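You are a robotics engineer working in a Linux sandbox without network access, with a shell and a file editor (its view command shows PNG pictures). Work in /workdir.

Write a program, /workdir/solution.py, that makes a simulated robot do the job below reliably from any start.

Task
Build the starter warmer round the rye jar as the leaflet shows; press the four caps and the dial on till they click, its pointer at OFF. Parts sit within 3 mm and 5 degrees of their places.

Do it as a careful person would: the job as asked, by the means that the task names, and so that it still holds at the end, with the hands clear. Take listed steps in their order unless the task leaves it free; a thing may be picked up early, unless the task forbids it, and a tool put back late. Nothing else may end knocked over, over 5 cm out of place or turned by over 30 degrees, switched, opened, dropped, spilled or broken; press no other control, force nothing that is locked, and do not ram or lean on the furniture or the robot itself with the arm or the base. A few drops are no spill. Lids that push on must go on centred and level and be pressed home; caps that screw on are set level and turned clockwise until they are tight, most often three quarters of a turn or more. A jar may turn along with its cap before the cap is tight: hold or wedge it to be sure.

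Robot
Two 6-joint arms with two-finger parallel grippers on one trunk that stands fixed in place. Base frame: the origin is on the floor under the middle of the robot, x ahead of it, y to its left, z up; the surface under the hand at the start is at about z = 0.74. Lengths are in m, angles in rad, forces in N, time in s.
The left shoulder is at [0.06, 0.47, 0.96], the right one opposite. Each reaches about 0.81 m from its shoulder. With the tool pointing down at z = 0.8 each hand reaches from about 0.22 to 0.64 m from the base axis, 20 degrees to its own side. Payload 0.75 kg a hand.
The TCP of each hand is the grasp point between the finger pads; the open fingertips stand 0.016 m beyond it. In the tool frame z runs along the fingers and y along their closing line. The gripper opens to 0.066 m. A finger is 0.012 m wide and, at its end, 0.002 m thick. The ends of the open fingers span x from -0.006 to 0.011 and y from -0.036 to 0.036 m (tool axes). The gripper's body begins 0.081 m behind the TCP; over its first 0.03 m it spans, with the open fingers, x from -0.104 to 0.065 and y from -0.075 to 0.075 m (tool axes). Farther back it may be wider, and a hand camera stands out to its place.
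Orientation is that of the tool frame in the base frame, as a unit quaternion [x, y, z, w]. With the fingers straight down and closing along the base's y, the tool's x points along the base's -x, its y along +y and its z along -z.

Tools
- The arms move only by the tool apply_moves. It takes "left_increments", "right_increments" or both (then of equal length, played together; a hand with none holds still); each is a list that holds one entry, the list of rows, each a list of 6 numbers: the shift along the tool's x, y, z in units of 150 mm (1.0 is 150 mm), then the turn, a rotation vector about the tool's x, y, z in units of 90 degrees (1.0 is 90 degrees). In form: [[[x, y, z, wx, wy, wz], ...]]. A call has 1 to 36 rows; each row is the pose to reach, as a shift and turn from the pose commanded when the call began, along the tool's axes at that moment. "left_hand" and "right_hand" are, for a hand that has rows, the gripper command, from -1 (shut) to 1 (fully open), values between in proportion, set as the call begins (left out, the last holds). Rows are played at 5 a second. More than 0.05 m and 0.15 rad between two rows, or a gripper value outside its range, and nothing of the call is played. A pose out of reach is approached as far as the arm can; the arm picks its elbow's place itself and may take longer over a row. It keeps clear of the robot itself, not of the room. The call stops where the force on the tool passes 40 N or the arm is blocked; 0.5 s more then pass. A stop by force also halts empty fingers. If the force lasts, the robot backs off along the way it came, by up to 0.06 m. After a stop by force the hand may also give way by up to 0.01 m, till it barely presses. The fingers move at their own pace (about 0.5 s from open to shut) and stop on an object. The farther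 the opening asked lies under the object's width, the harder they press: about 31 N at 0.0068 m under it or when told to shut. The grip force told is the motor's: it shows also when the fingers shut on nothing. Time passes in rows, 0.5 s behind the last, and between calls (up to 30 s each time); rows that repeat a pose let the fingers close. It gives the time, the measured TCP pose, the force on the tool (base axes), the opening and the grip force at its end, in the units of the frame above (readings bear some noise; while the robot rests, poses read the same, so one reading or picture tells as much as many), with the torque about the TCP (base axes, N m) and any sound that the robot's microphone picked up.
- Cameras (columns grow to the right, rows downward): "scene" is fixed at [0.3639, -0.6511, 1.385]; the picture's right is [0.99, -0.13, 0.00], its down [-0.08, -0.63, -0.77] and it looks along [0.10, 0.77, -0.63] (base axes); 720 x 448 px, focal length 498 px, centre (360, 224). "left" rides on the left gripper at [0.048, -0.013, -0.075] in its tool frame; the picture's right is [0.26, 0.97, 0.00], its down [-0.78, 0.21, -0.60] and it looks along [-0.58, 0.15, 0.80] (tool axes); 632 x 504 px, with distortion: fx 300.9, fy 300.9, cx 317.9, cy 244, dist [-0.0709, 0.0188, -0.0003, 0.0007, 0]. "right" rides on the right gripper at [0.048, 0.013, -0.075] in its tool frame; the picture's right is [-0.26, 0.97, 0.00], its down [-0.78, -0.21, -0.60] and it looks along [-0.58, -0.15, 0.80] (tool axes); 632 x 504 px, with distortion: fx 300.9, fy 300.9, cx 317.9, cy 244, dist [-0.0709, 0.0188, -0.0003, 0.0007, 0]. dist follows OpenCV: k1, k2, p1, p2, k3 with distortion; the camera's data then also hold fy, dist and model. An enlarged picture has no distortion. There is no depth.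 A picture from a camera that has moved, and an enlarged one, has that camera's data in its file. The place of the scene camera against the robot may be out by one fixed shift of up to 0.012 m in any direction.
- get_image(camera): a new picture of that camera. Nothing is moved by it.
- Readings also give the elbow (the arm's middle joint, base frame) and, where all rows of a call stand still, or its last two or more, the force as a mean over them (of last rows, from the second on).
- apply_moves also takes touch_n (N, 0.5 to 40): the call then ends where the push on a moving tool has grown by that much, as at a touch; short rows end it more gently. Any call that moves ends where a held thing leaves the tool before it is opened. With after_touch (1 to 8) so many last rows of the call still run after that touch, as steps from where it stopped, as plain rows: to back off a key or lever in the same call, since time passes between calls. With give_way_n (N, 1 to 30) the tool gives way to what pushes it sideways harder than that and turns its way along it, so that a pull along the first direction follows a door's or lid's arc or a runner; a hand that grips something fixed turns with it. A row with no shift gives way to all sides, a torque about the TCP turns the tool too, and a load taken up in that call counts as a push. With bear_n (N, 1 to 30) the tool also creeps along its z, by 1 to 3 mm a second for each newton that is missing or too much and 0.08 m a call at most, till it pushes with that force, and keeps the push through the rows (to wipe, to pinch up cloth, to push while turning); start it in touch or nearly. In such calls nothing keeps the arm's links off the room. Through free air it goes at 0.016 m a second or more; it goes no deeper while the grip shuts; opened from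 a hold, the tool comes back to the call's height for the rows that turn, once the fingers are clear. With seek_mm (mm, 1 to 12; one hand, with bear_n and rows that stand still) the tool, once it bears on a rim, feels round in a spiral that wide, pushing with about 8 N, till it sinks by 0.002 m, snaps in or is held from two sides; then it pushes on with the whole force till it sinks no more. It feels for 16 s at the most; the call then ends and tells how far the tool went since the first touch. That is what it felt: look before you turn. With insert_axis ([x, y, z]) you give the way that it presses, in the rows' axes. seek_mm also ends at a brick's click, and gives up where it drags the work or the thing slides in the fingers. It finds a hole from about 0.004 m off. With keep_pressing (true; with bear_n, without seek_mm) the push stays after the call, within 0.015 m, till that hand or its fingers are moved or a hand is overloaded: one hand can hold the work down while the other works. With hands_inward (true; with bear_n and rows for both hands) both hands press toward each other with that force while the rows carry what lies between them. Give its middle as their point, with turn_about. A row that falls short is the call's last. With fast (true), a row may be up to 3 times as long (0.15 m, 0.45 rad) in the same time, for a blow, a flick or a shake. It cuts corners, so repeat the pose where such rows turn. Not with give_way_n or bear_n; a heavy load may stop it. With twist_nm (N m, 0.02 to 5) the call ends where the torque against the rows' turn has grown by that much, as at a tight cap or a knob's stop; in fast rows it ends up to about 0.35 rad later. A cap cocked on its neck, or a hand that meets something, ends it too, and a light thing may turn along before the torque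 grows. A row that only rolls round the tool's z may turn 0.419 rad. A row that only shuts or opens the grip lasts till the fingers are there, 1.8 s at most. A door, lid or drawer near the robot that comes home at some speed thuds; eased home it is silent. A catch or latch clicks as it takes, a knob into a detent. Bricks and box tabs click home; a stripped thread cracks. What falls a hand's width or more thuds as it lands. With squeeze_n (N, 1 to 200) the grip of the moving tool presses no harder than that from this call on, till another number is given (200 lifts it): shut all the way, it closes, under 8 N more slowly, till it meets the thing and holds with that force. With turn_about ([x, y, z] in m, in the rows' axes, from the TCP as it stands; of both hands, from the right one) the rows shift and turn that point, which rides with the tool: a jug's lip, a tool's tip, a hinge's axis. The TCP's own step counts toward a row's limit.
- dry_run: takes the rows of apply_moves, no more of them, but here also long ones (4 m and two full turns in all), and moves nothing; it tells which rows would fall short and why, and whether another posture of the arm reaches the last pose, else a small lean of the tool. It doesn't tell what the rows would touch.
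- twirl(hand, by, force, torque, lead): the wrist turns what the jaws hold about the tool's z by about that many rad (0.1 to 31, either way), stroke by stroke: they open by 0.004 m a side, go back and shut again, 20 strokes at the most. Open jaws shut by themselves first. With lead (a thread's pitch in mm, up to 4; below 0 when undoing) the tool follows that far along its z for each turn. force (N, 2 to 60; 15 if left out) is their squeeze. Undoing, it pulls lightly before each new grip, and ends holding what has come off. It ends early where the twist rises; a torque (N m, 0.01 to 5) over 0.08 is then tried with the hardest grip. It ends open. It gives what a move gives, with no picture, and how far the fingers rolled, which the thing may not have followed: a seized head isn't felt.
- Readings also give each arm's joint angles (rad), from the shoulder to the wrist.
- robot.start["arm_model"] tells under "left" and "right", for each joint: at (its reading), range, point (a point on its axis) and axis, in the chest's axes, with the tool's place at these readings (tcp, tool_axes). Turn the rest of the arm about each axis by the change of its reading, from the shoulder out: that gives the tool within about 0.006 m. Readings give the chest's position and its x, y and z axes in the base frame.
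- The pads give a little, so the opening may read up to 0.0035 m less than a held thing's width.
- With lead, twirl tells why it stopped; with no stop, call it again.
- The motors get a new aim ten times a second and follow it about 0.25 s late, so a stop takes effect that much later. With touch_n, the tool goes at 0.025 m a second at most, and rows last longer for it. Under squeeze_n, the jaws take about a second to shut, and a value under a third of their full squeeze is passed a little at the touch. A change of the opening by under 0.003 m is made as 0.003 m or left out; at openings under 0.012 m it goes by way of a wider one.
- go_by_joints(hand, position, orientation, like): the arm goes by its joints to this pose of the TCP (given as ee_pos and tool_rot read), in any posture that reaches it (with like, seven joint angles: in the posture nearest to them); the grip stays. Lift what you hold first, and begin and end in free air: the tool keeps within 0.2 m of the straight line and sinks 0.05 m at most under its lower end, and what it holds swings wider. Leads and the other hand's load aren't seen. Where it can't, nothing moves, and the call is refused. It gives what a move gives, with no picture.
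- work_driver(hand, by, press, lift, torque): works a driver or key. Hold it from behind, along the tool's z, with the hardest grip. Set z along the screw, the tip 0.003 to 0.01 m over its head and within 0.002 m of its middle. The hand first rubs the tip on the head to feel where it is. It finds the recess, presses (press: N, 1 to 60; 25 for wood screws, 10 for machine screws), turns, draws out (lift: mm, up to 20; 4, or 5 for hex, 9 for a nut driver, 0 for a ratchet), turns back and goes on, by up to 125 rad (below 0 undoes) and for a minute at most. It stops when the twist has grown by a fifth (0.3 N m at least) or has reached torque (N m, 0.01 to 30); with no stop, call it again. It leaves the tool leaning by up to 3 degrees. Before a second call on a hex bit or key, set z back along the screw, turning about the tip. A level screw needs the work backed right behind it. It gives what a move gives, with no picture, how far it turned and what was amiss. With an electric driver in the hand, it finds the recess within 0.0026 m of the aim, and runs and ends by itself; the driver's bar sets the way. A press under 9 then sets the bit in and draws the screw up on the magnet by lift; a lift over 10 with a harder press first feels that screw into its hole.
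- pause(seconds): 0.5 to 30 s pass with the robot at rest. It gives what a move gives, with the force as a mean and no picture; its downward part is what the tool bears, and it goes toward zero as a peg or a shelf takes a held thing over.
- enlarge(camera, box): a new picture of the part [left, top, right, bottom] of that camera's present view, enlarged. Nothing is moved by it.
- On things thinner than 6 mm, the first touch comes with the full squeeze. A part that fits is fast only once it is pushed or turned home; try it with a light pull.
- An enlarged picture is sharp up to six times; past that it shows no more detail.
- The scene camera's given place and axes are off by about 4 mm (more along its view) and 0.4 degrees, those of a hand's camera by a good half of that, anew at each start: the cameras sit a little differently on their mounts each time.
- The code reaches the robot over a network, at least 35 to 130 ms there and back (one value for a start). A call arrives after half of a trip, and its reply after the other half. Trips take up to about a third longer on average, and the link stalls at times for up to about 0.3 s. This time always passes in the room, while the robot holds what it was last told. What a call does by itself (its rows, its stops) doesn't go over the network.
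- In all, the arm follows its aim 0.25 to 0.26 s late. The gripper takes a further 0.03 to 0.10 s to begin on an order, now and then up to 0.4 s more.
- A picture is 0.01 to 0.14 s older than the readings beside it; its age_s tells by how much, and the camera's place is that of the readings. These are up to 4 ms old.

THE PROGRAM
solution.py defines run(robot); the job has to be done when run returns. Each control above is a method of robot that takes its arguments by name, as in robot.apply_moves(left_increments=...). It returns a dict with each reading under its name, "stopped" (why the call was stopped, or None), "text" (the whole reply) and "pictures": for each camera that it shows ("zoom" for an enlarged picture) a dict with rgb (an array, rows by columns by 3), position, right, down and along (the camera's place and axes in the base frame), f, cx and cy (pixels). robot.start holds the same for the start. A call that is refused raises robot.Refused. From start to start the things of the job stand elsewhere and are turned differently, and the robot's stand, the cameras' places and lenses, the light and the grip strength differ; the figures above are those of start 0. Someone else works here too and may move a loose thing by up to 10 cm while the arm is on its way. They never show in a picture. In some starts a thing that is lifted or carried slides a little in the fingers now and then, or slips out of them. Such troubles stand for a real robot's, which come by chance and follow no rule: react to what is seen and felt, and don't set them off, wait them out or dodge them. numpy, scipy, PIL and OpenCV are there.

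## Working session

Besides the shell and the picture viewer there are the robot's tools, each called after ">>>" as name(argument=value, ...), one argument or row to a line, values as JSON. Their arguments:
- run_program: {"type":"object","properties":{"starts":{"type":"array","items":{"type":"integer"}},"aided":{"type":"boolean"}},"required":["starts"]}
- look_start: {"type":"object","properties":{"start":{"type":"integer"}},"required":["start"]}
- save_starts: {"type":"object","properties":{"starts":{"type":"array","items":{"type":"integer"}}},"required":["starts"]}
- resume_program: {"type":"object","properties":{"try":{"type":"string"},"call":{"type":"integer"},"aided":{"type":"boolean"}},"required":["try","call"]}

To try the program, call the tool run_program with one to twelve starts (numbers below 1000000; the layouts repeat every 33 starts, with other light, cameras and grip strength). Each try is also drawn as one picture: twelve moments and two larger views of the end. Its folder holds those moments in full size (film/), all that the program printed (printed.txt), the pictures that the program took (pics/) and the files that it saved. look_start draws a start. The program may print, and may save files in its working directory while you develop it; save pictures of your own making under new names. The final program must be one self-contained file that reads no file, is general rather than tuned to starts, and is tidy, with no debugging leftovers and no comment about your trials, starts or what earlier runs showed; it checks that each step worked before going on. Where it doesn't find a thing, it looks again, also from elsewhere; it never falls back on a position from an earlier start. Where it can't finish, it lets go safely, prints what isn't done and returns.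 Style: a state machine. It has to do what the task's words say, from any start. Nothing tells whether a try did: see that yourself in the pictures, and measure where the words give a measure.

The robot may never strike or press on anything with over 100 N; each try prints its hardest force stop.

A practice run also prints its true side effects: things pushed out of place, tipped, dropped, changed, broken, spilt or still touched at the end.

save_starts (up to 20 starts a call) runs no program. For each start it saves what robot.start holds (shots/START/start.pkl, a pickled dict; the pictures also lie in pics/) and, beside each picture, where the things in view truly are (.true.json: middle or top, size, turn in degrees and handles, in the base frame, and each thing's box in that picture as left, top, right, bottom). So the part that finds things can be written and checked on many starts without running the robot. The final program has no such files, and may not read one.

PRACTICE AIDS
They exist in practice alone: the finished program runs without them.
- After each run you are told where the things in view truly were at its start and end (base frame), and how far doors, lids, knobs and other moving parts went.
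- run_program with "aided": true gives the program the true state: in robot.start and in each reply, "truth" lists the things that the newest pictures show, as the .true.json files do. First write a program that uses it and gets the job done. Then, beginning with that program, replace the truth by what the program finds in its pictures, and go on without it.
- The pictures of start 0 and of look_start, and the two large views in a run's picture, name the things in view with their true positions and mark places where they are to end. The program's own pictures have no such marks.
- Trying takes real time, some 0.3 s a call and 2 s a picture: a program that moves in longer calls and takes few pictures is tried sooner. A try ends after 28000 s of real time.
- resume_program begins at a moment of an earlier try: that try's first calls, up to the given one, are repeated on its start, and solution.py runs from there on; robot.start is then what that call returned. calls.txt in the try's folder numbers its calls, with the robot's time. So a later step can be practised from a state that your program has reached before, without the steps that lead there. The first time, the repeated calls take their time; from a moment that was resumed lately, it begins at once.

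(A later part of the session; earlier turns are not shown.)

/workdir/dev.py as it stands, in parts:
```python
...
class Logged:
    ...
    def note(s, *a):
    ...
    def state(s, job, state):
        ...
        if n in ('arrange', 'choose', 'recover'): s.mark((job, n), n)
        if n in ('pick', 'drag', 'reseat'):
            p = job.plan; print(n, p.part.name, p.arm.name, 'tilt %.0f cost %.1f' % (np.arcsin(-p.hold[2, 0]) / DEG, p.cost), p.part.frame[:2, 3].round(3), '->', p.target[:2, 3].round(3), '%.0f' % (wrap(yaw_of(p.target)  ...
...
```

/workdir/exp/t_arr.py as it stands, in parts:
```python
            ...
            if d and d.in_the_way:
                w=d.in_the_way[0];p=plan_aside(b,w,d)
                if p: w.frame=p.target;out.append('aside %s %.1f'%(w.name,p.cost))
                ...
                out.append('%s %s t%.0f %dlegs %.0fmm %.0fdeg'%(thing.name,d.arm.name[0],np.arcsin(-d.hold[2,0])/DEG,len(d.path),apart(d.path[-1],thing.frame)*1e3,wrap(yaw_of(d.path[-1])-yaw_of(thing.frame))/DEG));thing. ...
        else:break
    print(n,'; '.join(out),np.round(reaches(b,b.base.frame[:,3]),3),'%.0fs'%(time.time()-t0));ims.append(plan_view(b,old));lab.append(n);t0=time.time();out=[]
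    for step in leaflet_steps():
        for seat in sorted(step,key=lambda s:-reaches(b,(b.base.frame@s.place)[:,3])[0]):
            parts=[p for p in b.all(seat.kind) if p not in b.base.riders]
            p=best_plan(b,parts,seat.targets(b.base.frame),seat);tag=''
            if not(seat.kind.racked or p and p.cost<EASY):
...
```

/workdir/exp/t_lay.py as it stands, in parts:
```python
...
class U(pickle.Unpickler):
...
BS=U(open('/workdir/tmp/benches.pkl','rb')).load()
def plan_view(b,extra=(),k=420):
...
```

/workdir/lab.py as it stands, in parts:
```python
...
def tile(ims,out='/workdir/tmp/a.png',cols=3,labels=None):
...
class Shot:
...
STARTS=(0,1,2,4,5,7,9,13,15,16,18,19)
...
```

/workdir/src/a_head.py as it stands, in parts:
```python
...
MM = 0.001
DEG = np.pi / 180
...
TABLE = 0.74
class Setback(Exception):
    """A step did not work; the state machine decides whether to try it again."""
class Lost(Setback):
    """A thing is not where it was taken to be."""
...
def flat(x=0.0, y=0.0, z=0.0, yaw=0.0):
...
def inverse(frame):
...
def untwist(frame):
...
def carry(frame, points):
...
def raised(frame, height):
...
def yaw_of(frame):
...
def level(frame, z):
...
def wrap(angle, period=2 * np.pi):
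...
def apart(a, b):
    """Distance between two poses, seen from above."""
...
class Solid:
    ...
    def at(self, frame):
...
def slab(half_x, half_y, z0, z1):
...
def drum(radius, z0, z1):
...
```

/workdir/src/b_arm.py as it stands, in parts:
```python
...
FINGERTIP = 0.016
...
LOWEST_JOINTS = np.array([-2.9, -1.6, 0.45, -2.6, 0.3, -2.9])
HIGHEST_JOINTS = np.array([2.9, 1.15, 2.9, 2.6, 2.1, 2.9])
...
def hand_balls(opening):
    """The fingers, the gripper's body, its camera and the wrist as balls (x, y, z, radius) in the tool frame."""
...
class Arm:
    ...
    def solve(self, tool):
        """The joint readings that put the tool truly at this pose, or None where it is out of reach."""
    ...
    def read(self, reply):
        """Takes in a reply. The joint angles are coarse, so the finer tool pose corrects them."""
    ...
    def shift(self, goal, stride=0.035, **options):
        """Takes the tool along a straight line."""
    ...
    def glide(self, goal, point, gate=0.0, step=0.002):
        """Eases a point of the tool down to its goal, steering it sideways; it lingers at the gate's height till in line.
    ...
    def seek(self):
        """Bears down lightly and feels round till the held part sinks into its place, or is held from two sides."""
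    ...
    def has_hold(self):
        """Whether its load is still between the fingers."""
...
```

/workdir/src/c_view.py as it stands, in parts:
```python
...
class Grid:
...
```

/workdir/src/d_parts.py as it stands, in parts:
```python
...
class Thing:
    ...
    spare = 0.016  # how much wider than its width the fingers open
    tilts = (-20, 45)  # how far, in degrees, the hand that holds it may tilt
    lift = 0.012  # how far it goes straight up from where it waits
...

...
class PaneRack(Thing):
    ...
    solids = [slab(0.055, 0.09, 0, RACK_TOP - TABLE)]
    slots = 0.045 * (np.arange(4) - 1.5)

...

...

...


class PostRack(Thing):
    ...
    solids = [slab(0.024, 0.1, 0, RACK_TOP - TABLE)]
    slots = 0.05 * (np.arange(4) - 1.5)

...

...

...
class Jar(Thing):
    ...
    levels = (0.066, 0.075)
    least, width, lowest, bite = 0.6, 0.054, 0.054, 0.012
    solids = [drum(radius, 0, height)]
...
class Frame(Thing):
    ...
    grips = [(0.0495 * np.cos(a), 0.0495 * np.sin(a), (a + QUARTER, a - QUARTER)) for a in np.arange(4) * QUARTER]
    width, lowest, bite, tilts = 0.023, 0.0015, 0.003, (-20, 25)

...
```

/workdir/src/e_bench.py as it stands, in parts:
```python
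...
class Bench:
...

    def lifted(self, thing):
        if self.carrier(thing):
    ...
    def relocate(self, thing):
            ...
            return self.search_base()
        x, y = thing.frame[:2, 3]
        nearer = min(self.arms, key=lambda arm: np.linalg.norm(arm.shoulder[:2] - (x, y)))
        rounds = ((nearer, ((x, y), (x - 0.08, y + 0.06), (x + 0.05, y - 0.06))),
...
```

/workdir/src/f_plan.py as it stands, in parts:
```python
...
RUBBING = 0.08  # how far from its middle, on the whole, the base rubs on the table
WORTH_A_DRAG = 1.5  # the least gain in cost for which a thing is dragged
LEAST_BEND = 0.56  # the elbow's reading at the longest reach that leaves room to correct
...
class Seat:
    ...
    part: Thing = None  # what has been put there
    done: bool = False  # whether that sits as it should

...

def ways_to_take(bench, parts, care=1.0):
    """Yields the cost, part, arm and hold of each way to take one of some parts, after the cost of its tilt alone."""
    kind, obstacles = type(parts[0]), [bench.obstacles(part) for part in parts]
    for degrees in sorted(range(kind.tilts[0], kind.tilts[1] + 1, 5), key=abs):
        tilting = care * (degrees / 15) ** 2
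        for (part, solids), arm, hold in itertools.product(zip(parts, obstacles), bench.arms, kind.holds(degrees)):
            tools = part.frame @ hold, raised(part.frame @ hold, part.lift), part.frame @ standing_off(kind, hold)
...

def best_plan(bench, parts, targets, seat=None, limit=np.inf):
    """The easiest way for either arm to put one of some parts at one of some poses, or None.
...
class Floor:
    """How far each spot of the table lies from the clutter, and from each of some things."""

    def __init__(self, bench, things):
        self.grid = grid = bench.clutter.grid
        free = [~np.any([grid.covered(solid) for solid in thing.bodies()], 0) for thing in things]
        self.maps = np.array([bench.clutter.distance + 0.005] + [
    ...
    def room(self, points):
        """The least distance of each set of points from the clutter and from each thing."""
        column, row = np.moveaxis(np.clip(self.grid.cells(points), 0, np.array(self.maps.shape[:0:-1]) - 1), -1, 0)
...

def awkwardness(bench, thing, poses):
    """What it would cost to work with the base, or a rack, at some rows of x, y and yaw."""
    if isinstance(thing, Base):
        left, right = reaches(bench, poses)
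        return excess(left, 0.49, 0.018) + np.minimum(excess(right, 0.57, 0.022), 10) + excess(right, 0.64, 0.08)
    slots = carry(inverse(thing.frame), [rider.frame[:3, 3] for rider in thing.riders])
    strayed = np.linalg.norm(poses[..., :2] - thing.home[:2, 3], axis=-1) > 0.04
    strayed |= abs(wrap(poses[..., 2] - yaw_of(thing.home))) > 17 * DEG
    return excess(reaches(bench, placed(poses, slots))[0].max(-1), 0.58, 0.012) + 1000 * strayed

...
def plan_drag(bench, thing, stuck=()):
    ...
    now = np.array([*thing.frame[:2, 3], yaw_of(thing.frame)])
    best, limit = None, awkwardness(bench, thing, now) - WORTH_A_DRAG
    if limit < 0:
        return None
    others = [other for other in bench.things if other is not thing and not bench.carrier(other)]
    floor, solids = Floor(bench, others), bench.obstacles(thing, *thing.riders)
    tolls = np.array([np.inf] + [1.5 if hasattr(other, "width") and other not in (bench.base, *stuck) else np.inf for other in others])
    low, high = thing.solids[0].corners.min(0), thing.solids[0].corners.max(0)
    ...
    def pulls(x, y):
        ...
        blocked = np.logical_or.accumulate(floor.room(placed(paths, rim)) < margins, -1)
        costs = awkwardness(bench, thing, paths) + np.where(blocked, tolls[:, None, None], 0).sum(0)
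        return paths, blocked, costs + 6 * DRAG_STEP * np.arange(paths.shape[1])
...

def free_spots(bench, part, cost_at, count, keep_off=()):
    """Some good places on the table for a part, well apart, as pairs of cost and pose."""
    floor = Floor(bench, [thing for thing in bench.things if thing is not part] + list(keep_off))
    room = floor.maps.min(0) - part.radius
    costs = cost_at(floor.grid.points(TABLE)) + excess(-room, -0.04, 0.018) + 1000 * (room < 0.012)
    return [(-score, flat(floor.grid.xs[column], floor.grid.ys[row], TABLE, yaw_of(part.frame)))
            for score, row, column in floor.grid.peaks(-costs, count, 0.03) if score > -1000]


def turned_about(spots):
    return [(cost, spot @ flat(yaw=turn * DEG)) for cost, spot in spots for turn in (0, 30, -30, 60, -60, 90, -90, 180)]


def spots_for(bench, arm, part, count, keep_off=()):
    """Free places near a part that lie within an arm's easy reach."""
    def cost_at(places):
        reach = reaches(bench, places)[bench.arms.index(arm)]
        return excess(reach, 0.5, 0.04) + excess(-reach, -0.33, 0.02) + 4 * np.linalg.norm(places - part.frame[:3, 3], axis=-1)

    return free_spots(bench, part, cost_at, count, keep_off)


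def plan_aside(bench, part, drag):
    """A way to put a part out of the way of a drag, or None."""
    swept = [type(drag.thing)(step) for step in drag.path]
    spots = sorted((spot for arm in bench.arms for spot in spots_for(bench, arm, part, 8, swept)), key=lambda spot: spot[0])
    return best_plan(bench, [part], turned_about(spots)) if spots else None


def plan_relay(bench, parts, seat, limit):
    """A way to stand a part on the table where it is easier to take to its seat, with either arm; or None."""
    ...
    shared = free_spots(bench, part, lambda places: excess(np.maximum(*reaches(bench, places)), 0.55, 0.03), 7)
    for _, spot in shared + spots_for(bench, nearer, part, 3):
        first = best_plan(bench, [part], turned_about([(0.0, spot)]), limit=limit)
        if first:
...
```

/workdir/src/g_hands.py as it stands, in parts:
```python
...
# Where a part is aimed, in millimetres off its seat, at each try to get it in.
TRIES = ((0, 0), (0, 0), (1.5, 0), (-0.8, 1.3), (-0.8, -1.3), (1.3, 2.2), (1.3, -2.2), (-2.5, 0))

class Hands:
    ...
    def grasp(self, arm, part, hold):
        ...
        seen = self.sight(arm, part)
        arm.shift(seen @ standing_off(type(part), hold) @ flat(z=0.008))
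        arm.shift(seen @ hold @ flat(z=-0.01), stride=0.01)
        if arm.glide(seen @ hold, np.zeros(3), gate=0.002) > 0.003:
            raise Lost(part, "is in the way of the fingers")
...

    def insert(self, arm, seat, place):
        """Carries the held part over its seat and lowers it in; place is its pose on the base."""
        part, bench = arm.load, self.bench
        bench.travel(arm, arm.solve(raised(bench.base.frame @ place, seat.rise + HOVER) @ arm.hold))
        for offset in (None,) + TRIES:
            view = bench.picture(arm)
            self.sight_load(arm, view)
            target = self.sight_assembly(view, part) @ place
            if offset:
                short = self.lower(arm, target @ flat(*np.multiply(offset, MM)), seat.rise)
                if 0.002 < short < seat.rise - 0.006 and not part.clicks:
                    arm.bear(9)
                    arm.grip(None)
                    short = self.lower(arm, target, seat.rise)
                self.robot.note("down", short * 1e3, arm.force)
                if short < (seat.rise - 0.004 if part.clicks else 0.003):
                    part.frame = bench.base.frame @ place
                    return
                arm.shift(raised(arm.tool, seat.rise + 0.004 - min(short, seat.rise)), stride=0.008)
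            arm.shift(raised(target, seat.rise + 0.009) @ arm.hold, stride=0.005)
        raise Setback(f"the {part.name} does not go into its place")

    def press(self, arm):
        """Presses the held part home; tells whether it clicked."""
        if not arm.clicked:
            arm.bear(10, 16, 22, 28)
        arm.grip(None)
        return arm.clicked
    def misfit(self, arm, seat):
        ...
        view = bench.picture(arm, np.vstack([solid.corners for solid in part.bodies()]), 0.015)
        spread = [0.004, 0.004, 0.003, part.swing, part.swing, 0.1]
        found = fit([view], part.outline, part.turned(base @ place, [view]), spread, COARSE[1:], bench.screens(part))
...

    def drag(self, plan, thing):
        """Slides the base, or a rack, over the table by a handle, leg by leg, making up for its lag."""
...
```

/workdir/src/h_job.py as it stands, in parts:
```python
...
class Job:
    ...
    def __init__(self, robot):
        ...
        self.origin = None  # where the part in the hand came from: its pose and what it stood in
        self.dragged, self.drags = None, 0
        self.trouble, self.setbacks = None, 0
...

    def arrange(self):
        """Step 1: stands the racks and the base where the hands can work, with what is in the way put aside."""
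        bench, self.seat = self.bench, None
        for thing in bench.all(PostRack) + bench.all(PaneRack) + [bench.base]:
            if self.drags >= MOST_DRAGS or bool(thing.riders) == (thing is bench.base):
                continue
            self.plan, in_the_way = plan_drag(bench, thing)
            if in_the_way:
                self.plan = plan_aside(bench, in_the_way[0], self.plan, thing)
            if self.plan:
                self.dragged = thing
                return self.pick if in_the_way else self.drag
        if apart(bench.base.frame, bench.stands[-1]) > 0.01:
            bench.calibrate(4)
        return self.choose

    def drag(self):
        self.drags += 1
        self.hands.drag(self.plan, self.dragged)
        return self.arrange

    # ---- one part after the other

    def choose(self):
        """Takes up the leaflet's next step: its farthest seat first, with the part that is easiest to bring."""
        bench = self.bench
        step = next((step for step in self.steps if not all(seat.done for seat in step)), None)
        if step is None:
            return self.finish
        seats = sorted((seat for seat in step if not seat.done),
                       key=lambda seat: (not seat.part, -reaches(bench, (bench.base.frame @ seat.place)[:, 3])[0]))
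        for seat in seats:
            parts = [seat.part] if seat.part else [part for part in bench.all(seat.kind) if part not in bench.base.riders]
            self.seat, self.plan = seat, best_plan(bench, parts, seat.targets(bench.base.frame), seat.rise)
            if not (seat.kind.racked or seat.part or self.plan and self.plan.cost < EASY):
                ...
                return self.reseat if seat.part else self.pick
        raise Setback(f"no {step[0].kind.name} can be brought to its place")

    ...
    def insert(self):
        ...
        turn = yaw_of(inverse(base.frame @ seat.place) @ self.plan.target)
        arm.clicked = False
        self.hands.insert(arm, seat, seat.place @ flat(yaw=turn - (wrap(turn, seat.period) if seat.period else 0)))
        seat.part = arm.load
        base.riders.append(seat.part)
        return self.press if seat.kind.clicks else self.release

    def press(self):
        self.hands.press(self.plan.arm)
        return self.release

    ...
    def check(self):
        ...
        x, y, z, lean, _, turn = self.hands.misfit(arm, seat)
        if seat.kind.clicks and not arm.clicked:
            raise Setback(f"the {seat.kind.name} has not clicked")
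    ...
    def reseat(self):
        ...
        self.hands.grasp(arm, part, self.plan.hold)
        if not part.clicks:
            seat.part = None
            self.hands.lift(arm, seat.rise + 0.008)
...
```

```bash
cd /workdir && python3 - <<'E'
s=open('src/f_plan.py').read()
s=s.replace('''excess(left, 0.49, 0.018) + np.minimum(excess(right, 0.57, 0.022), 10) + excess(right, 0.64, 0.08)''','''excess(left, 0.49, 0.018) + 8 * np.log1p(excess(right, 0.57, 0.022) / 8)''')
s=s.replace('.max(-1), 0.58, 0.012)','.max(-1), thing.easy_reach, 0.012)').replace('WORTH_A_DRAG = 1.5','WORTH_A_DRAG = 2.5').replace('[1.5 if hasattr','[1.0 if hasattr')
a=s.index('def free_spots');b=s.index('def plan_aside')
s=s[:a]+'''def free_spots(bench, part, cost_at, count, keep_off=()):
    """Some good places on the table for a part, well apart; each is a list of pairs of cost and pose, variously turned."""
    floor = Floor(bench, [thing for thing in bench.things if thing is not part] + list(keep_off))
    room = floor.maps.min(0) - part.skin()[:, 0].max()
    costs = cost_at(floor.grid.points(TABLE)) + excess(-room, -0.045, 0.02) + 1000 * (room < 0.012)
    spots = []
    for score, row, column in floor.grid.peaks(-costs, count, 0.03):
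        turns = np.array([0, 1, -1, 2, -2, 3, -3, 4, -4, 5, -5, 6, -6, 8, -8, 10, -10, 12]) * 15 * DEG
        poses = [flat(floor.grid.xs[column], floor.grid.ys[row], TABLE, yaw_of(part.frame) + turn) for turn in turns]
        spots.append([(-score, spot) for spot in poses if score > -1000 and floor.room(carry(spot, part.skin())).min() > 0.008])
    return [spot for spot in spots if spot]


def spots_for(bench, arm, part, count, keep_off=()):
    """Free places near a part that lie within an arm's easy reach."""
    def cost_at(places):
        reach = reaches(bench, places)[bench.arms.index(arm)]
        return excess(reach, 0.53, 0.04) + excess(-reach, -0.33, 0.02) + 4 * np.linalg.norm(places - part.frame[:3, 3], axis=-1)

    return free_spots(bench, part, cost_at, count, keep_off)


'''+s[b:]
s=s.replace('''    spots = sorted((spot for arm in bench.arms for spot in spots_for(bench, arm, part, 8, swept)), key=lambda spot: spot[0])
    return best_plan(bench, [part], turned_about(spots)) if spots else None''','''    targets = [target for arm in bench.arms for spot in spots_for(bench, arm, part, 8, swept) for target in spot]
    return best_plan(bench, [part], sorted(targets, key=lambda target: target[0])) if targets else None''')
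s=s.replace('''    for _, spot in shared + spots_for(bench, nearer, part, 3):
        first = best_plan(bench, [part], turned_about([(0.0, spot)]), limit=limit)''','''    for spot in shared + spots_for(bench, nearer, part, 4):
        first = best_plan(bench, [part], [(0.0, target) for _, target in spot], limit=limit)''')
open('src/f_plan.py','w').write(s)
s=open('src/d_parts.py').read()
s=s.replace('''    slots = 0.045 * (np.arange(4) - 1.5)''','''    slots, easy_reach = 0.045 * (np.arange(4) - 1.5), 0.578''').replace('''    slots = 0.05 * (np.arange(4) - 1.5)''','''    slots, easy_reach = 0.05 * (np.arange(4) - 1.5), 0.6''')
s=s.replace('least, width, lowest, bite = 0.6, 0.054, 0.054, 0.012','least, width, lowest, bite, tilts = 0.6, 0.054, 0.054, 0.012, (-20, 60)')
s=s.replace('width, lowest, bite, tilts = 0.023, 0.0015, 0.003, (-20, 25)','width, lowest, bite, tilts = 0.023, 0.0015, 0.003, (-20, 35)')
open('src/d_parts.py','w').write(s)
E
time python3 exp/t_arr.py 5 7 13 15 18
```

```text
5 pane rack l t5 2legs 40mm 0deg; aside heat plate 0.7; aside cap 0.7; base l t15 9legs 135mm 56deg; aside heat plate 0.7; aside cap 0.8; base l t-0 6legs 69mm 41deg [0.527 0.613] 6s
     Di:l2 Pl:l0 Ja:Rr3+l1 Po:l1 Po:l0 Po:l0 Po:l5 Pa:l2 Pa:l1 Pa:l1 Pa:l2 Fr:r1 Ca:r1 Ca:r0 Ca:r6 Ca:r3 Li:r3 14s
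7 aside top frame 0.6; aside cap 0.6; base l t10 8legs 87mm 52deg; aside cap 0.7; base l t5 5legs 54mm 34deg [0.486 0.615] 3s
     Dial:NONE Pl:l0 Ja:Rl4+l1 Po:l0 Po:l0 Po:l0 Po:l0 Pa:l1 Pa:l1 Pa:l1 Pa:l1 Fr:r1 Ca:l0 Ca:r0 Ca:Rr2+l1 Ca:r3 Li:r6 22s
13 aside top frame 5.3; aside cap 0.9; base l t35 13legs 242mm -35deg [0.514 0.61 ] 2s
     Di:l0 Pl:l0 Ja:r1 Po:l0 Po:l0 Po:l0 Po:l1 Pa:l3 Pa:l1 Pa:l1 Pa:l2 Fr:l0 Ca:r0 Ca:l3 Ca:r2 Cap:NONE Li:r2 12s
15 aside top frame 0.4; aside cap 0.3; aside cap 0.7; aside cap 1.0; base l t-0 11legs 148mm 71deg; base l t-0 3legs 29mm 17deg [0.504 0.583] 4s
     Di:l1 Pl:l1 Ja:r1 Po:l0 Po:l0 Po:l0 Po:l0 Pa:l1 Pa:l1 Pa:l1 Pa:l1 Fr:r0 Ca:r1 Ca:r0 Ca:r4 Ca:r2 Li:r3 4s
18 aside heat plate 1.1; base l t-0 5legs 90mm -14deg [0.504 0.606] 2s
     Di:l0 Pl:l0 Ja:Rr5+l0 Po:l0 Po:l0 Po:l0 Po:l0 Pa:l1 Pa:l1 Pa:l1 Pa:l1 Fr:r1 Ca:r0 Ca:r5 Ca:r0 Ca:Rr4+l2 Li:r2 37s
real	1m47.198s
user	1m46.908s
sys	0m0.460s
```

```bash
cd /workdir && sed -i 's/if not p: out.append(seat.kind.__name__+.:NONE.);/if not p: pickle.dump((b,seat,parts),open("tmp\/none%d.pkl"%n,"wb"));out.append(seat.kind.__name__+":NONE");/' exp/t_arr.py && python3 exp/t_arr.py 7 13 >/dev/null && cat > exp/t_d7.py <<'E'
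exec(open('/workdir/exp/t_lay.py').read().split("if __name__")[0])
ims=[]
for n in(7,13):
    b,seat,parts=U(open('tmp/none%d.pkl'%n,'rb')).load();part=parts[0];ims.append(plan_view(b,k=700))
    W=[(round(t,1),a.name,round(np.arcsin(-h[2,0])/DEG),round(np.arctan2(*(part.frame@h)[1::-1,0])/DEG)) for _,t,p,a,h in ways_to_take(b,parts) if t<99]
    print(n,part.frame[:2,3],len(W),W[:8],(b.base.frame@seat.place)[:3,3],reaches(b,(b.base.frame@seat.place)[:,3]))
    nearer=b.arms[np.argmin(reaches(b,part.frame[:,3]))];start=part.frame
    for spot in free_spots(b,part,lambda places: excess(np.maximum(*reaches(b, places)), 0.55, 0.03), 7)+spots_for(b,nearer,part,4):
        f=best_plan(b,[part],[(0.,t) for _,t in spot]);part.frame=f.target if f else spot[0][1]
        s=best_plan(b,[part],seat.targets(b.base.frame),seat);part.frame=start
        print('  ',spot[0][1][:2,3],f and round(f.cost,1),s and round(s.cost,1))
tile(ims,cols=2)
E
python3 exp/t_d7.py
```

```text
7 [0.686 0.157] 0 [] [ 0.375 -0.019  0.773] [np.float64(0.5820059461381544), np.float64(0.5500968511952705)]
   [0.452 0.   ] None 1.2
   [ 0.32  -0.076] None 2.1
   [ 0.34  -0.096] None 0.1
   [ 0.436 -0.024] None 0.8
   [0.48  0.004] None 2.0
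   [ 0.28  -0.112] None 1.5
   [0.448 0.028] None 0.7
   [0.472 0.12 ] None 0.4
   [0.4   0.336] None 1.9
   [0.396 0.364] None 1.0
   [0.5   0.124] None 0.7
13 [0.281 0.16 ] 0 [] [0.363 0.128 0.877] [np.float64(0.45687631717197885), np.float64(0.6708569489479359)]
   [ 0.296 -0.036] None 3.1
   [ 0.284 -0.008] None None
   [ 0.3   -0.064] None 1.6
   [ 0.324 -0.048] None 6.5
   [ 0.272 -0.052] None None
   [ 0.328 -0.076] None 4.4
   [ 0.28  -0.084] None 1.7
   [0.308 0.176] None 2.7
   [0.312 0.204] None 0.7
   [0.308 0.232] None 0.1
   [0.34  0.212] None 0.6
```

View /workdir/tmp/a.png

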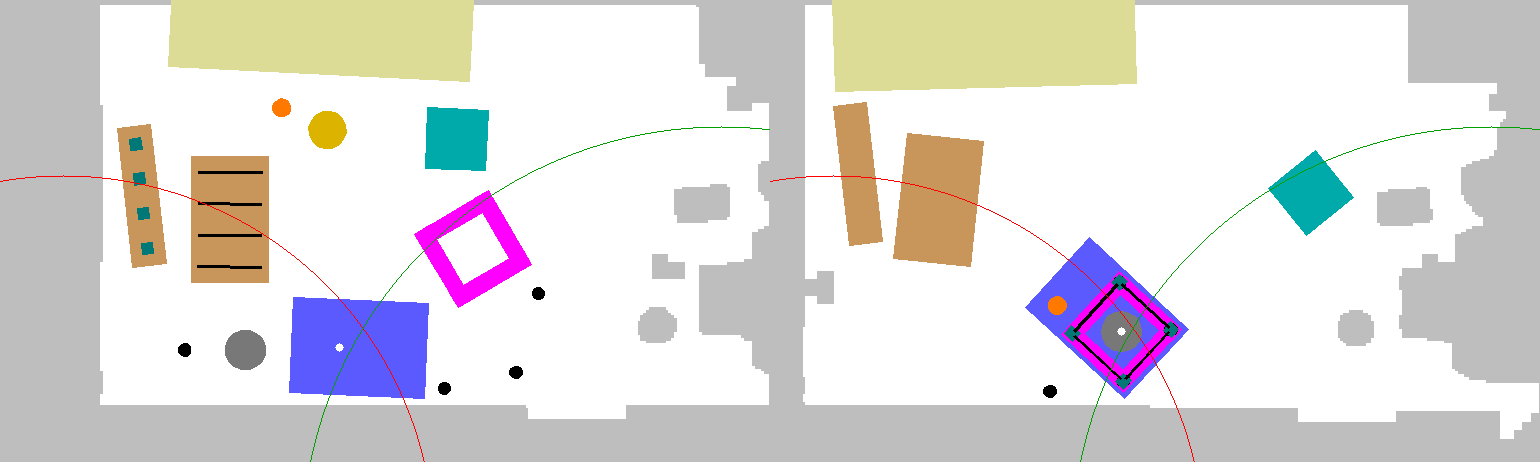

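```bash
cd /workdir && python3 - <<'E'
s=open('src/f_plan.py').read()
s=s.replace('''def ways_to_take(bench, parts, care=1.0):''','''def ways_to_take(bench, parts, care=1.0, further=()):''')
s=s.replace('[bench.obstacles(part) for part in parts]','[bench.obstacles(part) + list(further) for part in parts]')
s=s.replace('''    for degrees in sorted(range(kind.tilts[0], kind.tilts[1] + 1, 5), key=abs):
        tilting = care * (degrees / 15) ** 2
''','''    tilts = range(kind.tilts[0], kind.tilts[1] + 1, 5)
    for tilting, degrees in sorted((care * (degrees / 15) ** 2 + excess(-degrees, 20, 8), degrees) for degrees in tilts):
''')
s=s.replace('''def plan_aside(bench, part, drag):
    """A way to put a part out of the way of a drag, or None."""
    swept = [type(drag.thing)(step) for step in drag.path]
    targets = [target for arm in bench.arms for spot in spots_for(bench, arm, part, 8, swept) for target in spot]
    return best_plan(bench, [part], sorted(targets, key=lambda target: target[0])) if targets else None
''','''def plan_aside(bench, part, keep_off, base):
    """A way to put a part off some solids and, if there is room, well away from where the base is to stand; or None."""
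    for reach in (0.15, 0.12, 0.07):
        solids = keep_off + [drum(reach, 0, MM).at(base)]
        targets = [target for arm in bench.arms for spot in spots_for(bench, arm, part, 8, solids) for target in spot]
        plan = targets and best_plan(bench, [part], sorted(targets, key=lambda target: target[0]))
        if plan:
            return plan


def shut_in(bench, part):
    """Whether a part that is wanted late would be hard to get at once the walls stand."""
    def least(further):
        return min(taking for _, taking, *_ in ways_to_take(bench, [part], 1.0, further))

    return apart(part.frame, bench.base.frame) < 0.2 and least([TOWER.at(bench.base.frame)]) > least([]) + 4
''')
s=s.replace('''    """How far each spot of the table lies from the clutter, and from each of some things."""

    def __init__(self, bench, things):
        self.grid = grid = bench.clutter.grid
        free = [~np.any([grid.covered(solid) for solid in thing.bodies()], 0) for thing in things]''','''    """How far each spot of the table lies from the clutter, and from each of some groups of solids."""

    def __init__(self, bench, groups):
        self.grid = grid = bench.clutter.grid
        free = [~np.any([grid.covered(solid) for solid in group], 0) for group in groups]''').replace('from the clutter and from each thing.','from the clutter and from each group.')
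s=s.replace('Floor(bench, others), bench','Floor(bench, [other.bodies() for other in others]), bench')
s=s.replace('Floor(bench, [thing for thing in bench.things if thing is not part] + list(keep_off))','Floor(bench, [bench.bodies(part) + list(keep_off)])')
s=s.replace('''HOVER =''','''TOWER = slab(0.061, 0.061, 0, SHOULDERS + 0.02)
HOVER =''',1)
open('src/f_plan.py','w').write(s)
s=open('src/d_parts.py').read()
s=s.replace('tilts = (-20, 45)  #','tilts = (-40, 45)  #')
open('src/d_parts.py','w').write(s)
s=open('exp/t_arr.py').read()
s=s.replace('p=plan_aside(b,w,d)','p=plan_aside(b,w,[x.at(f) for f in d.path for x in thing.solids],d.path[-1] if thing is b.base else b.base.frame)')
s=s.replace('''        else:break
''','''        else:break
    for w in b.all((Frame,Cap,Lid)):
        if shut_in(b,w):
            p=plan_aside(b,w,[],b.base.frame);out.append('free %s %s'%(w.name,p and round(p.cost,1)))
            if p:w.frame=p.target
''')
open('exp/t_arr.py','w').write(s)
E
(python3 exp/t_arr.py 7 13 0 2 4 > tmp/o1.txt &  python3 exp/t_arr.py 9 15 16 19 5 > tmp/o2.txt; wait); cat tmp/o1.txt tmp/o2.txt
```

```text
0  [0.502 0.604] 8s
     Di:l0 Pl:l0 Ja:r3 Po:l0 Po:l0 Po:l0 Po:l0 Pa:l1 Pa:l1 Pa:l1 Pa:l1 Fr:r1 Ca:r1 Ca:r0 Ca:r5 Ca:r2 Li:r2 22s
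2 pane rack l t-0 1legs 28mm 7deg; aside cap 0.9; base l t10 8legs 155mm -3deg [0.512 0.584] 6s
     Di:l1 Pl:l0 Ja:r3 Po:l1 Po:l0 Po:l0 Po:l0 Pa:l1 Pa:l1 Pa:l1 Pa:l1 Fr:r0 Ca:r0 Ca:r0 Ca:r4 Ca:r2 Li:r1 5s
4 pane rack l t-0 2legs 32mm 10deg; aside heat plate 1.3; aside dial 1.5; base r t-20 11legs 144mm -67deg [0.493 0.569] 10s
     Di:l1 Pl:l0 Ja:r0 Po:l0 Po:l0 Po:l0 Po:l0 Pa:l1 Pa:l1 Pa:l1 Pa:l1 Fr:r0 Ca:r0 Ca:r0 Ca:r3 Ca:r3 Li:r0 6s
7 aside top frame 0.6; aside cap 0.9; base l t10 8legs 87mm 52deg; base l t5 5legs 54mm 34deg [0.486 0.615] 6s
     Dial:NONE Pl:l0 Ja:Rl4+l0 Po:l0 Po:l0 Po:l0 Po:l0 Pa:l1 Pa:l1 Pa:l1 Pa:l1 Fr:r1 Ca:r1 Ca:r0 Ca:Rr2+l1 Ca:r3 Li:r6 30s
13 aside top frame 5.3; aside cap 1.0; base l t35 13legs 242mm -35deg; free cap 1.1 [0.514 0.61 ] 9s
     Di:l0 Pl:l0 Ja:r1 Po:l0 Po:l0 Po:l0 Po:l1 Pa:l3 Pa:l1 Pa:l1 Pa:l2 Fr:l0 Ca:r0 Ca:l0 Ca:l0 Ca:l3 Li:r2 5s
5 pane rack l t5 2legs 40mm 0deg; aside heat plate 1.2; aside cap 0.7; base l t15 9legs 135mm 56deg; aside cap 0.8; base l t-0 6legs 69mm 41deg [0.527 0.613] 5s
     Di:l2 Pl:l0 Ja:Rr3+l1 Po:l1 Po:l0 Po:l0 Po:l5 Pa:l2 Pa:l1 Pa:l1 Pa:l2 Fr:r1 Ca:r1 Ca:r0 Ca:r6 Ca:r3 Li:r3 16s
9 pane rack l t-0 2legs 37mm 10deg; pane rack l t-0 1legs 9mm 3deg; aside top frame 0.3; aside cap 0.6; aside cap 1.1; base l t-15 10legs 118mm 57deg; base l t-5 4legs 43mm 25deg [0.513 0.59 ] 9s
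     Di:l1 Pl:l0 Ja:r3 Po:l1 Po:l0 Po:l0 Po:l0 Pa:l1 Pa:l1 Pa:l1 Pa:l2 Fr:r0 Ca:r0 Ca:r0 Ca:r4 Ca:r2 Li:r2 12s
15 aside top frame 0.5; aside cap 0.4; aside cap 0.8; aside cap 1.1; base l t-0 11legs 148mm 71deg; base l t-0 3legs 29mm 17deg [0.504 0.583] 7s
     Di:l1 Pl:l1 Ja:r1 Po:l0 Po:l0 Po:l0 Po:l0 Pa:l1 Pa:l1 Pa:l1 Pa:l1 Fr:r0 Ca:r1 Ca:r0 Ca:r4 Ca:r2 Li:r3 4s
16 aside top frame 0.9; aside heat plate 1.1; aside cap 0.4; base l t5 9legs 115mm 49deg; aside cap 1.4; base l t5 5legs 50mm 30deg; base l t-0 3legs 31mm 15deg [0.5   0.589] 6s
     Di:l2 Pl:l0 Ja:Rl3+l0 Po:l0 Po:l0 Po:l0 Po:l0 Pa:l1 Pa:l1 Pa:l1 Pa:l1 Fr:r0 Ca:r1 Ca:r0 Ca:l0 Ca:r1 Li:r1 5s
19 aside cap 1.3; base l t-0 3legs 59mm -2deg [0.504 0.576] 4s
     Di:l1 Pl:l2 Ja:r0 Po:l0 Po:l0 Po:l0 Po:l0 Pa:l1 Pa:l1 Pa:l1 Pa:l1 Fr:r0 Ca:r0 Ca:r0 Ca:r3 Ca:r3 Li:r4 7s
```

```bash
cd /workdir && cat > exp/t_d7.py <<'E'
exec(open('/workdir/exp/t_lay.py').read().split("if __name__")[0])
b=dict(BS.items() if isinstance(BS,dict) else zip(STARTS,BS))[7]
for t in b.things: t.riders=[];t.home=t.frame
d=b.all(Dial)[0];arm=b.left
print([j['range'] for j in Shot(0).start['arm_model']['left']['joints']] if 'joints' in Shot(0).start['arm_model']['left'] else Shot(0).start['arm_model']['left'].keys())
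HIGHEST_JOINTS[[1,5]]=1.3,3.2;LOWEST_JOINTS[5]=-3.2
for deg in list(range(20,55,5))+list(range(-20,-55,-5)):
    for hold in Dial.holds(deg):
        t=d.frame@hold;J=[arm.solve(x) for x in (t,raised(t,.012),d.frame@standing_off(Dial,hold))]
        if all(j is not None for j in J):
            bulk=np.vstack([arm.bulk(j,hand_balls(Dial.opening())) for j in J])
            c=[(o.name,round(clearance(bulk,o.bodies())*1e3)) for o in b.things if o is not d]+[('table',round(clearance(bulk,[TABLE_TOP])*1e3))]
            print(deg,round(np.arctan2(t[1,2],t[0,2])/DEG),J[0].round(2),[x for x in c if x[1]<4])
E
python3 exp/t_d7.py
```

```text
dict_keys(['at', 'range', 'point', 'axis', 'slides', 'tcp', 'tool_axes'])
30 -40 [ 0.42  1.27  0.49  0.21  0.9  -0.39] [('pane', -11)]
30 -25 [0.46 1.23 0.56 0.01 0.84 0.01] [('pane', -12), ('pane', 3)]
30 -10 [ 0.51  1.28  0.46 -0.18  0.92  0.39] [('jar', 2), ('pane', -11)]
35 -55 [ 0.36  1.28  0.51  0.46  0.9  -0.82] [('pane', -11)]
35 -40 [ 0.41  1.17  0.72  0.3   0.69 -0.48] [('pane', -18), ('pane', -1)]
35 -25 [0.46 1.15 0.77 0.01 0.63 0.01] [('pane', -16), ('pane', -5)]
35 -10 [ 0.52  1.18  0.7  -0.27  0.71  0.49] [('jar', 3), ('pane', -18), ('pane', -4)]
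40 -55 [ 0.35  1.21  0.69  0.62  0.75 -0.98] [('pane', -15), ('pane', 1)]
40 -40 [ 0.4   1.12  0.87  0.43  0.53 -0.61] [('pane', -22), ('pane', -7)]
40 -25 [ 0.46  1.1   0.92 -0.    0.45  0.02] [('pane', -19), ('pane', -12)]
40 -10 [ 0.52  1.13  0.85 -0.41  0.55  0.63] [('pane', -20), ('pane', -10)]
40 5 [ 0.58  1.23  0.65 -0.57  0.79  0.97] [('jar', -4), ('pane', -12), ('pane', -9)]
45 -55 [ 0.33  1.17  0.81  0.81  0.65 -1.17] [('pane rack', 1), ('pane', -22), ('pane', -4)]
45 -40 [ 0.4   1.09  0.98  0.65  0.4  -0.83] [('pane rack', 1), ('pane', -17), ('pane', -12)]
45 -10 [ 0.53  1.1   0.96 -0.64  0.43  0.86] [('pane rack', 1), ('pane', -13), ('pane', -9)]
45 5 [ 0.59  1.19  0.77 -0.75  0.69  1.15] [('jar', -6), ('pane rack', 1), ('pane', -12), ('pane', -12)]
50 -55 [ 0.32  1.15  0.9   1.04  0.59 -1.4 ] [('pane rack', -9), ('post', -4), ('pane', -22), ('pane', -9)]
50 -10 [ 0.54  1.08  1.05 -0.99  0.34  1.21] [('pane rack', -9), ('pane', -12), ('pane', -21), ('pane', -5)]
50 5 [ 0.61  1.17  0.86 -0.97  0.64  1.37] [('jar', -5), ('pane rack', -9), ('pane', -9), ('pane', -11), ('pane', -8)]
-30 -40 [0.42 1.26 0.51 0.21 0.89 2.75] [('pane', -12), ('pane', -10)]
-30 -25 [ 0.46  1.23  0.58  0.01  0.83 -3.14] [('pane', -11), ('pane', -11)]
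-30 -10 [ 0.51  1.27  0.48 -0.18  0.91 -2.75] [('jar', 3), ('pane', -11), ('pane', -12)]
-35 -55 [0.36 1.27 0.52 0.47 0.89 2.31] [('pane', -12)]
-35 -40 [0.41 1.17 0.73 0.3  0.69 2.66] [('pane', -18), ('pane', -10)]
-35 -25 [ 0.46  1.14  0.78  0.01  0.62 -3.13] [('pane', -17), ('pane', -12)]
-35 -10 [ 0.52  1.18  0.71 -0.27  0.71 -2.65] [('pane', -18), ('pane', -11)]
-35 5 [ 0.56  1.3   0.46 -0.42  0.94 -2.33] [('base', -1), ('jar', -4), ('pane', -14), ('pane', 0)]
-40 -55 [0.35 1.2  0.7  0.62 0.75 2.16] [('pane rack', -7), ('pane', -15), ('pane', 1)]
-40 -40 [0.4  1.12 0.88 0.43 0.53 2.53] [('pane rack', -7), ('pane', -22), ('pane', -11)]
-40 -25 [ 0.46  1.1   0.92 -0.    0.44 -3.12] [('pane rack', -7), ('pane', -19), ('pane', -12)]
-40 -10 [ 0.52  1.13  0.86 -0.41  0.55 -2.51] [('pane rack', -7), ('pane', -19), ('pane', -12), ('pane', 3)]
-40 5 [ 0.58  1.22  0.66 -0.57  0.79 -2.17] [('base', -12), ('jar', -6), ('pane rack', -7), ('pane', -11), ('pane', -10)]
-45 -55 [0.33 1.17 0.82 0.81 0.65 1.96] [('pane rack', -19), ('pane', -22), ('pane', -4)]
-45 -40 [0.39 1.09 0.98 0.66 0.39 2.3 ] [('pane rack', -19), ('pane', -16), ('pane', -10)]
-45 -10 [ 0.53  1.1   0.97 -0.64  0.42 -2.28] [('jar', 2), ('pane rack', -19), ('pane', -12), ('pane', -12), ('pane', -1)]
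-45 5 [ 0.59  1.19  0.78 -0.76  0.69 -1.98] [('base', -13), ('jar', -5), ('pane rack', -8), ('pane', -12), ('pane', -12)]
-50 -55 [0.32 1.15 0.9  1.04 0.59 1.73] [('pane rack', -21), ('post', -4), ('pane', -23), ('pane', -9), ('table', -6)]
-50 -10 [ 0.54  1.08  1.05 -1.    0.34 -1.92] [('pane rack', -21), ('pane', -12), ('pane', -21), ('pane', -5), ('table', -6)]
-50 5 [ 0.61  1.17  0.86 -0.97  0.63 -1.77] [('base', -13), ('jar', -4), ('pane rack', -8), ('pane', -10), ('pane', -11), ('pane', -8), ('table', -6)]
```

```bash
cd /workdir && python3 - <<'E'
s=open('src/f_plan.py').read()
s=s.replace('''def awkwardness(bench, thing, poses):
    """What it would cost to work with the base, or a rack, at some rows of x, y and yaw."""''','''def awkwardness(bench, thing, poses, shielded):
    """What it would cost to work with the base, or a rack, at some rows of x, y and yaw.

    A rack has to end near where it stood, and away from the parts that it shields from the hands.
    """''')
s=s.replace('''    slots = carry(inverse(thing.frame), [rider.frame[:3, 3] for rider in thing.riders])
''','''    slots = placed(poses, carry(inverse(thing.frame), [rider.frame[:3, 3] for rider in thing.riders]))
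    close = sum(excess(-np.linalg.norm(slots - part.frame[:2, 3], axis=-1).min(-1), -0.19, 0.012) for part in shielded)
''').replace('''excess(reaches(bench, placed(poses, slots))[0].max(-1), thing.easy_reach, 0.012) + 1000''','''excess(reaches(bench, slots)[0].max(-1), thing.easy_reach, 0.012) + close + 1000''')
s=s.replace('''    best, limit = None, awkwardness(bench, thing, now) - WORTH_A_DRAG
''','''    shielded = [part for part in bench.all((Dial, Plate, Jar)) if thing is not bench.base and not bench.carrier(part)
                and apart(part.frame, thing.frame) < 0.3 and cost_to_take(bench, part) == np.inf]
    best, limit = None, awkwardness(bench, thing, now, shielded) - WORTH_A_DRAG
''').replace('costs = awkwardness(bench, thing, paths)','costs = awkwardness(bench, thing, paths, shielded)')
s=s.replace('''def ways_to_take(bench, parts, care=1.0, further=()):''','''def ways_to_take(bench, parts, care=1.0, further=(), without=()):''').replace('[bench.obstacles(part) + list(further)','[bench.obstacles(part, *without) + list(further)')
s=s.replace('''def best_plan(''','''def cost_to_take(bench, part, further=(), without=()):
    """The least cost of taking a part, with some further solids in the way or without some things."""
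    least = np.inf
    for tilting, taking, *_ in ways_to_take(bench, [part], 1.0, further, without):
        if tilting >= least:
            break
        least = min(least, taking)
    return least


def best_plan(''')
a=s.index('    def least(further)');b=s.index('def plan_relay')
s=s[:a]+'''    return cost_to_take(bench, part, [TOWER.at(bench.base.frame)]) > cost_to_take(bench, part) + 4


def plan_access(bench, parts):
    """A way to put aside a loose part that keeps the hands from one of some parts, or None."""
    for part, other in itertools.product(parts, bench.loose()):
        if other is not part and apart(part.frame, other.frame) < 0.2 and cost_to_take(bench, part, without=[other]) < np.inf:
            plan = plan_aside(bench, other, [drum(0.15, 0, MM).at(part.frame)], bench.base.frame)
            if plan and cost_to_take(bench, part) == np.inf:
                return plan


'''+s[b:]
s=s.replace('''[1.0 if hasattr(other, "width") and other not in (bench.base, *stuck) else np.inf for other in others]''','''[1.0 if other in bench.loose() and other not in stuck else np.inf for other in others]''')
s=s.replace('''    done: bool = False''','''    clicked: bool = False
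    done: bool = False''')
open('src/f_plan.py','w').write(s)

s=open('src/e_bench.py').read()
s=s.replace('''    def lifted(self''','''    def loose(self):
        """The parts that stand on the table."""
        return [part for part in self.all((Dial, Plate, Jar, Frame, Cap, Lid)) if not self.carrier(part)]

    def lifted(self''')
s=s.replace('''        x, y = thing.frame[:2, 3]
        nearer''','''        if isinstance(thing, (Post, Pane)):
            raise Lost(thing, "has fallen")
        x, y = thing.frame[:2, 3]
        nearer''')
open('src/e_bench.py','w').write(s)

s=open('src/g_hands.py').read()
s=s.replace('''        arm.shift(seen @ hold @ flat(z=-0.01), stride=0.01)
        if arm.glide(seen @ hold, np.zeros(3), gate=0.002) > 0.003:''','''        arm.shift(seen @ hold @ flat(z=-0.014), stride=0.01)
        if arm.glide(seen @ hold, np.zeros(3), gate=0.007) > 0.003:''')
s=s.replace('''        arm.shift(seen @ standing_off(type(part), hold) @ flat(z=0.008))
''','''        arm.shift(seen @ standing_off(type(part), hold) @ flat(z=0.006))
''')
a=s.index('    def insert(');b=s.index('    def press(')
s=s[:a]+'''    def insert(self, arm, seat, place):
        """Carries the held part over its seat and lowers it in, feeling for the way where it lands on a rim."""
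        part, bench = arm.load, self.bench
        enough = seat.rise - 0.004 if part.clicks else 0.003
        bench.travel(arm, arm.solve(raised(bench.base.frame @ place, seat.rise + HOVER) @ arm.hold))
        for offset in (None,) + TRIES:
            view = bench.picture(arm)
            self.sight_load(arm, view)
            target = self.sight_assembly(view, part) @ place
            if offset:
                short = self.lower(arm, target @ flat(*np.multiply(offset, MM)), seat.rise)
                for _ in range(2):
                    if short > enough and seat.rise and not arm.clicked:
                        arm.seek()
                        short = (arm.tool @ inverse(arm.hold))[2, 3] - target[2, 3]
                        self.robot.note("seek", untwist(inverse(target) @ arm.tool @ inverse(arm.hold)) * 1e3)
                        if short > seat.rise - 0.002:
                            break
                self.robot.note("down", short * 1e3, arm.force)
                if short < enough or arm.clicked:
                    part.frame = bench.base.frame @ place
                    return
                arm.shift(raised(arm.tool, seat.rise + 0.004 - min(short, seat.rise)), stride=0.008)
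            arm.shift(raised(target, seat.rise + 0.009) @ arm.hold, stride=0.005)
        raise Setback(f"the {part.name} does not go into its place")

'''+s[b:]
s=s.replace('''TRIES = ((0, 0), (0, 0), (1.5, 0), (-0.8, 1.3), (-0.8, -1.3), (1.3, 2.2), (1.3, -2.2), (-2.5, 0))''','''TRIES = ((0, 0), (0, 0), (2, 0), (-1, 1.7), (-1, -1.7))''')
s=s.replace('''        spread = [0.004, 0.004, 0.003, part.swing, part.swing, 0.1]''','''        spread = [0.004, 0.004, 0.003] + [0.03 if part.radius > 0.05 else 0.004] * 2 + [0.2]''')
a=s.index('    def drag(')
s=s[:a]+'''    def drag(self, drag):
        """Slides the base, or a rack, over the table leg by leg; the hand turns as the base is seen to turn."""
        arm, thing, bench = drag.arm, drag.thing, self.bench
        self.grasp(arm, drag.handle, drag.hold)
        inward = inverse(thing.frame) @ drag.handle.frame @ drag.hold
        pivot, astray = flat(*carry(inward, [0, 0, FINGERTIP - drag.handle.bite])), 0.0
        for step in drag.path:
            arm.shift(step @ pivot @ flat(yaw=astray) @ inverse(pivot) @ inward, stride=0.006, touching=True)
            thing.move(level(arm.tool @ inverse(inward), thing.floor))
            if thing is bench.base:
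                view = bench.picture(arm)
                guesses = [thing.frame @ pivot @ flat(yaw=yaw) @ inverse(pivot) for yaw in (0, -0.08, 0.08)]
                found = max((fit([view], Base.outline, guess, [0.005, 0.005, 0.002, 0.01, 0.01, 0.1], COARSE) for guess in guesses),
                            key=lambda found: found.count)
                if found.support > 0.5:
                    thing.move(level(found.frame, BASE_TOP))
                    astray = wrap(yaw_of(thing.frame) - yaw_of(step))
                    astray -= np.clip(2 * astray, -0.06, 0.06)
                self.robot.note("drag", untwist(inverse(step) @ thing.frame) * 1e3, round(found.support, 2), arm.force, arm.opening * 1e3)
            if not arm.has_hold() or abs(astray) > 0.2:
                raise Lost(thing, "does not follow the hand")
        self.let_go(arm)
'''
open('src/g_hands.py','w').write(s)

s=open('src/h_job.py').read()
a=s.index('    def arrange(');b=s.index('    # ---- one part after')
s=s[:a]+'''    def arrange(self):
        """Step 1: stands the racks and the base where the hands can work, with what is in the way put aside."""
        bench, self.seat = self.bench, None
        for thing in bench.all(PostRack) + bench.all(PaneRack) + [bench.base]:
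            self.plan = self.drags < MOST_DRAGS and plan_drag(bench, thing, self.stuck)
            if self.plan and not self.plan.in_the_way:
                return self.drag
            if self.plan:
                part, path = self.plan.in_the_way[0], self.plan.path
                swept = [solid.at(step) for step in path for solid in thing.solids]
                self.plan = plan_aside(bench, part, swept, path[-1] if thing is bench.base else bench.base.frame)
                self.stuck += [] if self.plan else [part]
                return self.pick if self.plan else self.arrange
        return self.clear

    def drag(self):
        self.drags += 1
        self.hands.drag(self.plan)
        return self.arrange

    def clear(self):
        """Moves away what the walls would shut in, and measures the base anew if it has moved."""
        bench = self.bench
        if apart(bench.base.frame, bench.stands[-1]) > 0.01:
            bench.calibrate(4)
        for part in bench.all((Frame, Cap, Lid)):
            if part not in self.stuck and apart(part.frame, bench.base.frame) < 0.2 and shut_in(bench, part):
                self.plan = plan_aside(bench, part, [], bench.base.frame)
                self.stuck.append(part)
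                if self.plan:
                    return self.pick
        return self.choose

'''+s[b:]
s=s.replace('self.dragged, self.drags = None, 0','self.drags, self.stuck = 0, []  # how many drags there were, and the parts not to be put aside any more')
s=s.replace('seat.targets(bench.base.frame), seat.rise)','seat.targets(bench.base.frame), seat)')
s=s.replace('''        raise Setback(f"no {step[0]''','''        self.seat, self.plan = None, plan_access(bench, parts)
        if self.plan:
            return self.pick
        raise Setback(f"no {step[0]''')
s=s.replace('''        self.hands.press(self.plan.arm)
''','''        self.seat.clicked = self.hands.press(self.plan.arm)
''').replace('seat.kind.clicks and not arm.clicked','seat.kind.clicks and not seat.clicked')
s=s.replace('''        if not part.clicks:
            seat.part = None''','''        arm.clicked = seat.clicked
        if not part.clicks or not seat.clicked and apart(part.frame, self.bench.base.frame @ seat.place) > 0.0025:
            seat.part = None''').replace('''        arm.clicked = False
        return self.press''','''        return self.press''')
open('src/h_job.py','w').write(s)

s=open('dev.py').read()
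s=s.replace("if n in ('pick', 'drag', 'reseat'):","if n == 'drag':\n            p = job.plan; print(n, p.thing.name, p.arm.name, 'tilt %.0f' % (np.arcsin(-p.hold[2, 0]) / DEG), p.thing.frame[:2, 3].round(3), '->', p.path[-1][:2, 3].round(3), '%.0f' % (wrap(yaw_of(p.path[-1]) - yaw_of(p.thing.frame)) / DEG))\n        if n in ('pick', 'reseat'):")
open('dev.py','w').write(s)
s=open('exp/t_arr.py').read()
s=s.replace('''            if not p: pickle''','''            if not p:
                r=plan_access(b,parts)
                if r: r.part.frame=r.target;tag='A';p=best_plan(b,parts,seat.targets(b.base.frame),seat)
            if not p: pickle''')
open('exp/t_arr.py','w').write(s)
E
python3 exp/t_arr.py 7; python3 build.py exp/r_job.py
```

```text
7 pane rack l t-0 2legs 38mm 14deg; aside heat plate 0.6; aside cap 0.8; base l t15 6legs 75mm -41deg [0.532 0.639] 9s
     Dial:NONE Pl:l0 Ja:Rl4+l0 Po:l1 Po:l0 Po:l0 Po:l0 Pane:NONE Pa:l1 Pa:l1 Pa:l1 Fr:r3 Ca:r1 Ca:l1 Ca:r1 Ca:Rr0+l0 Li:Rr3+l1 15s
2128 lines
```

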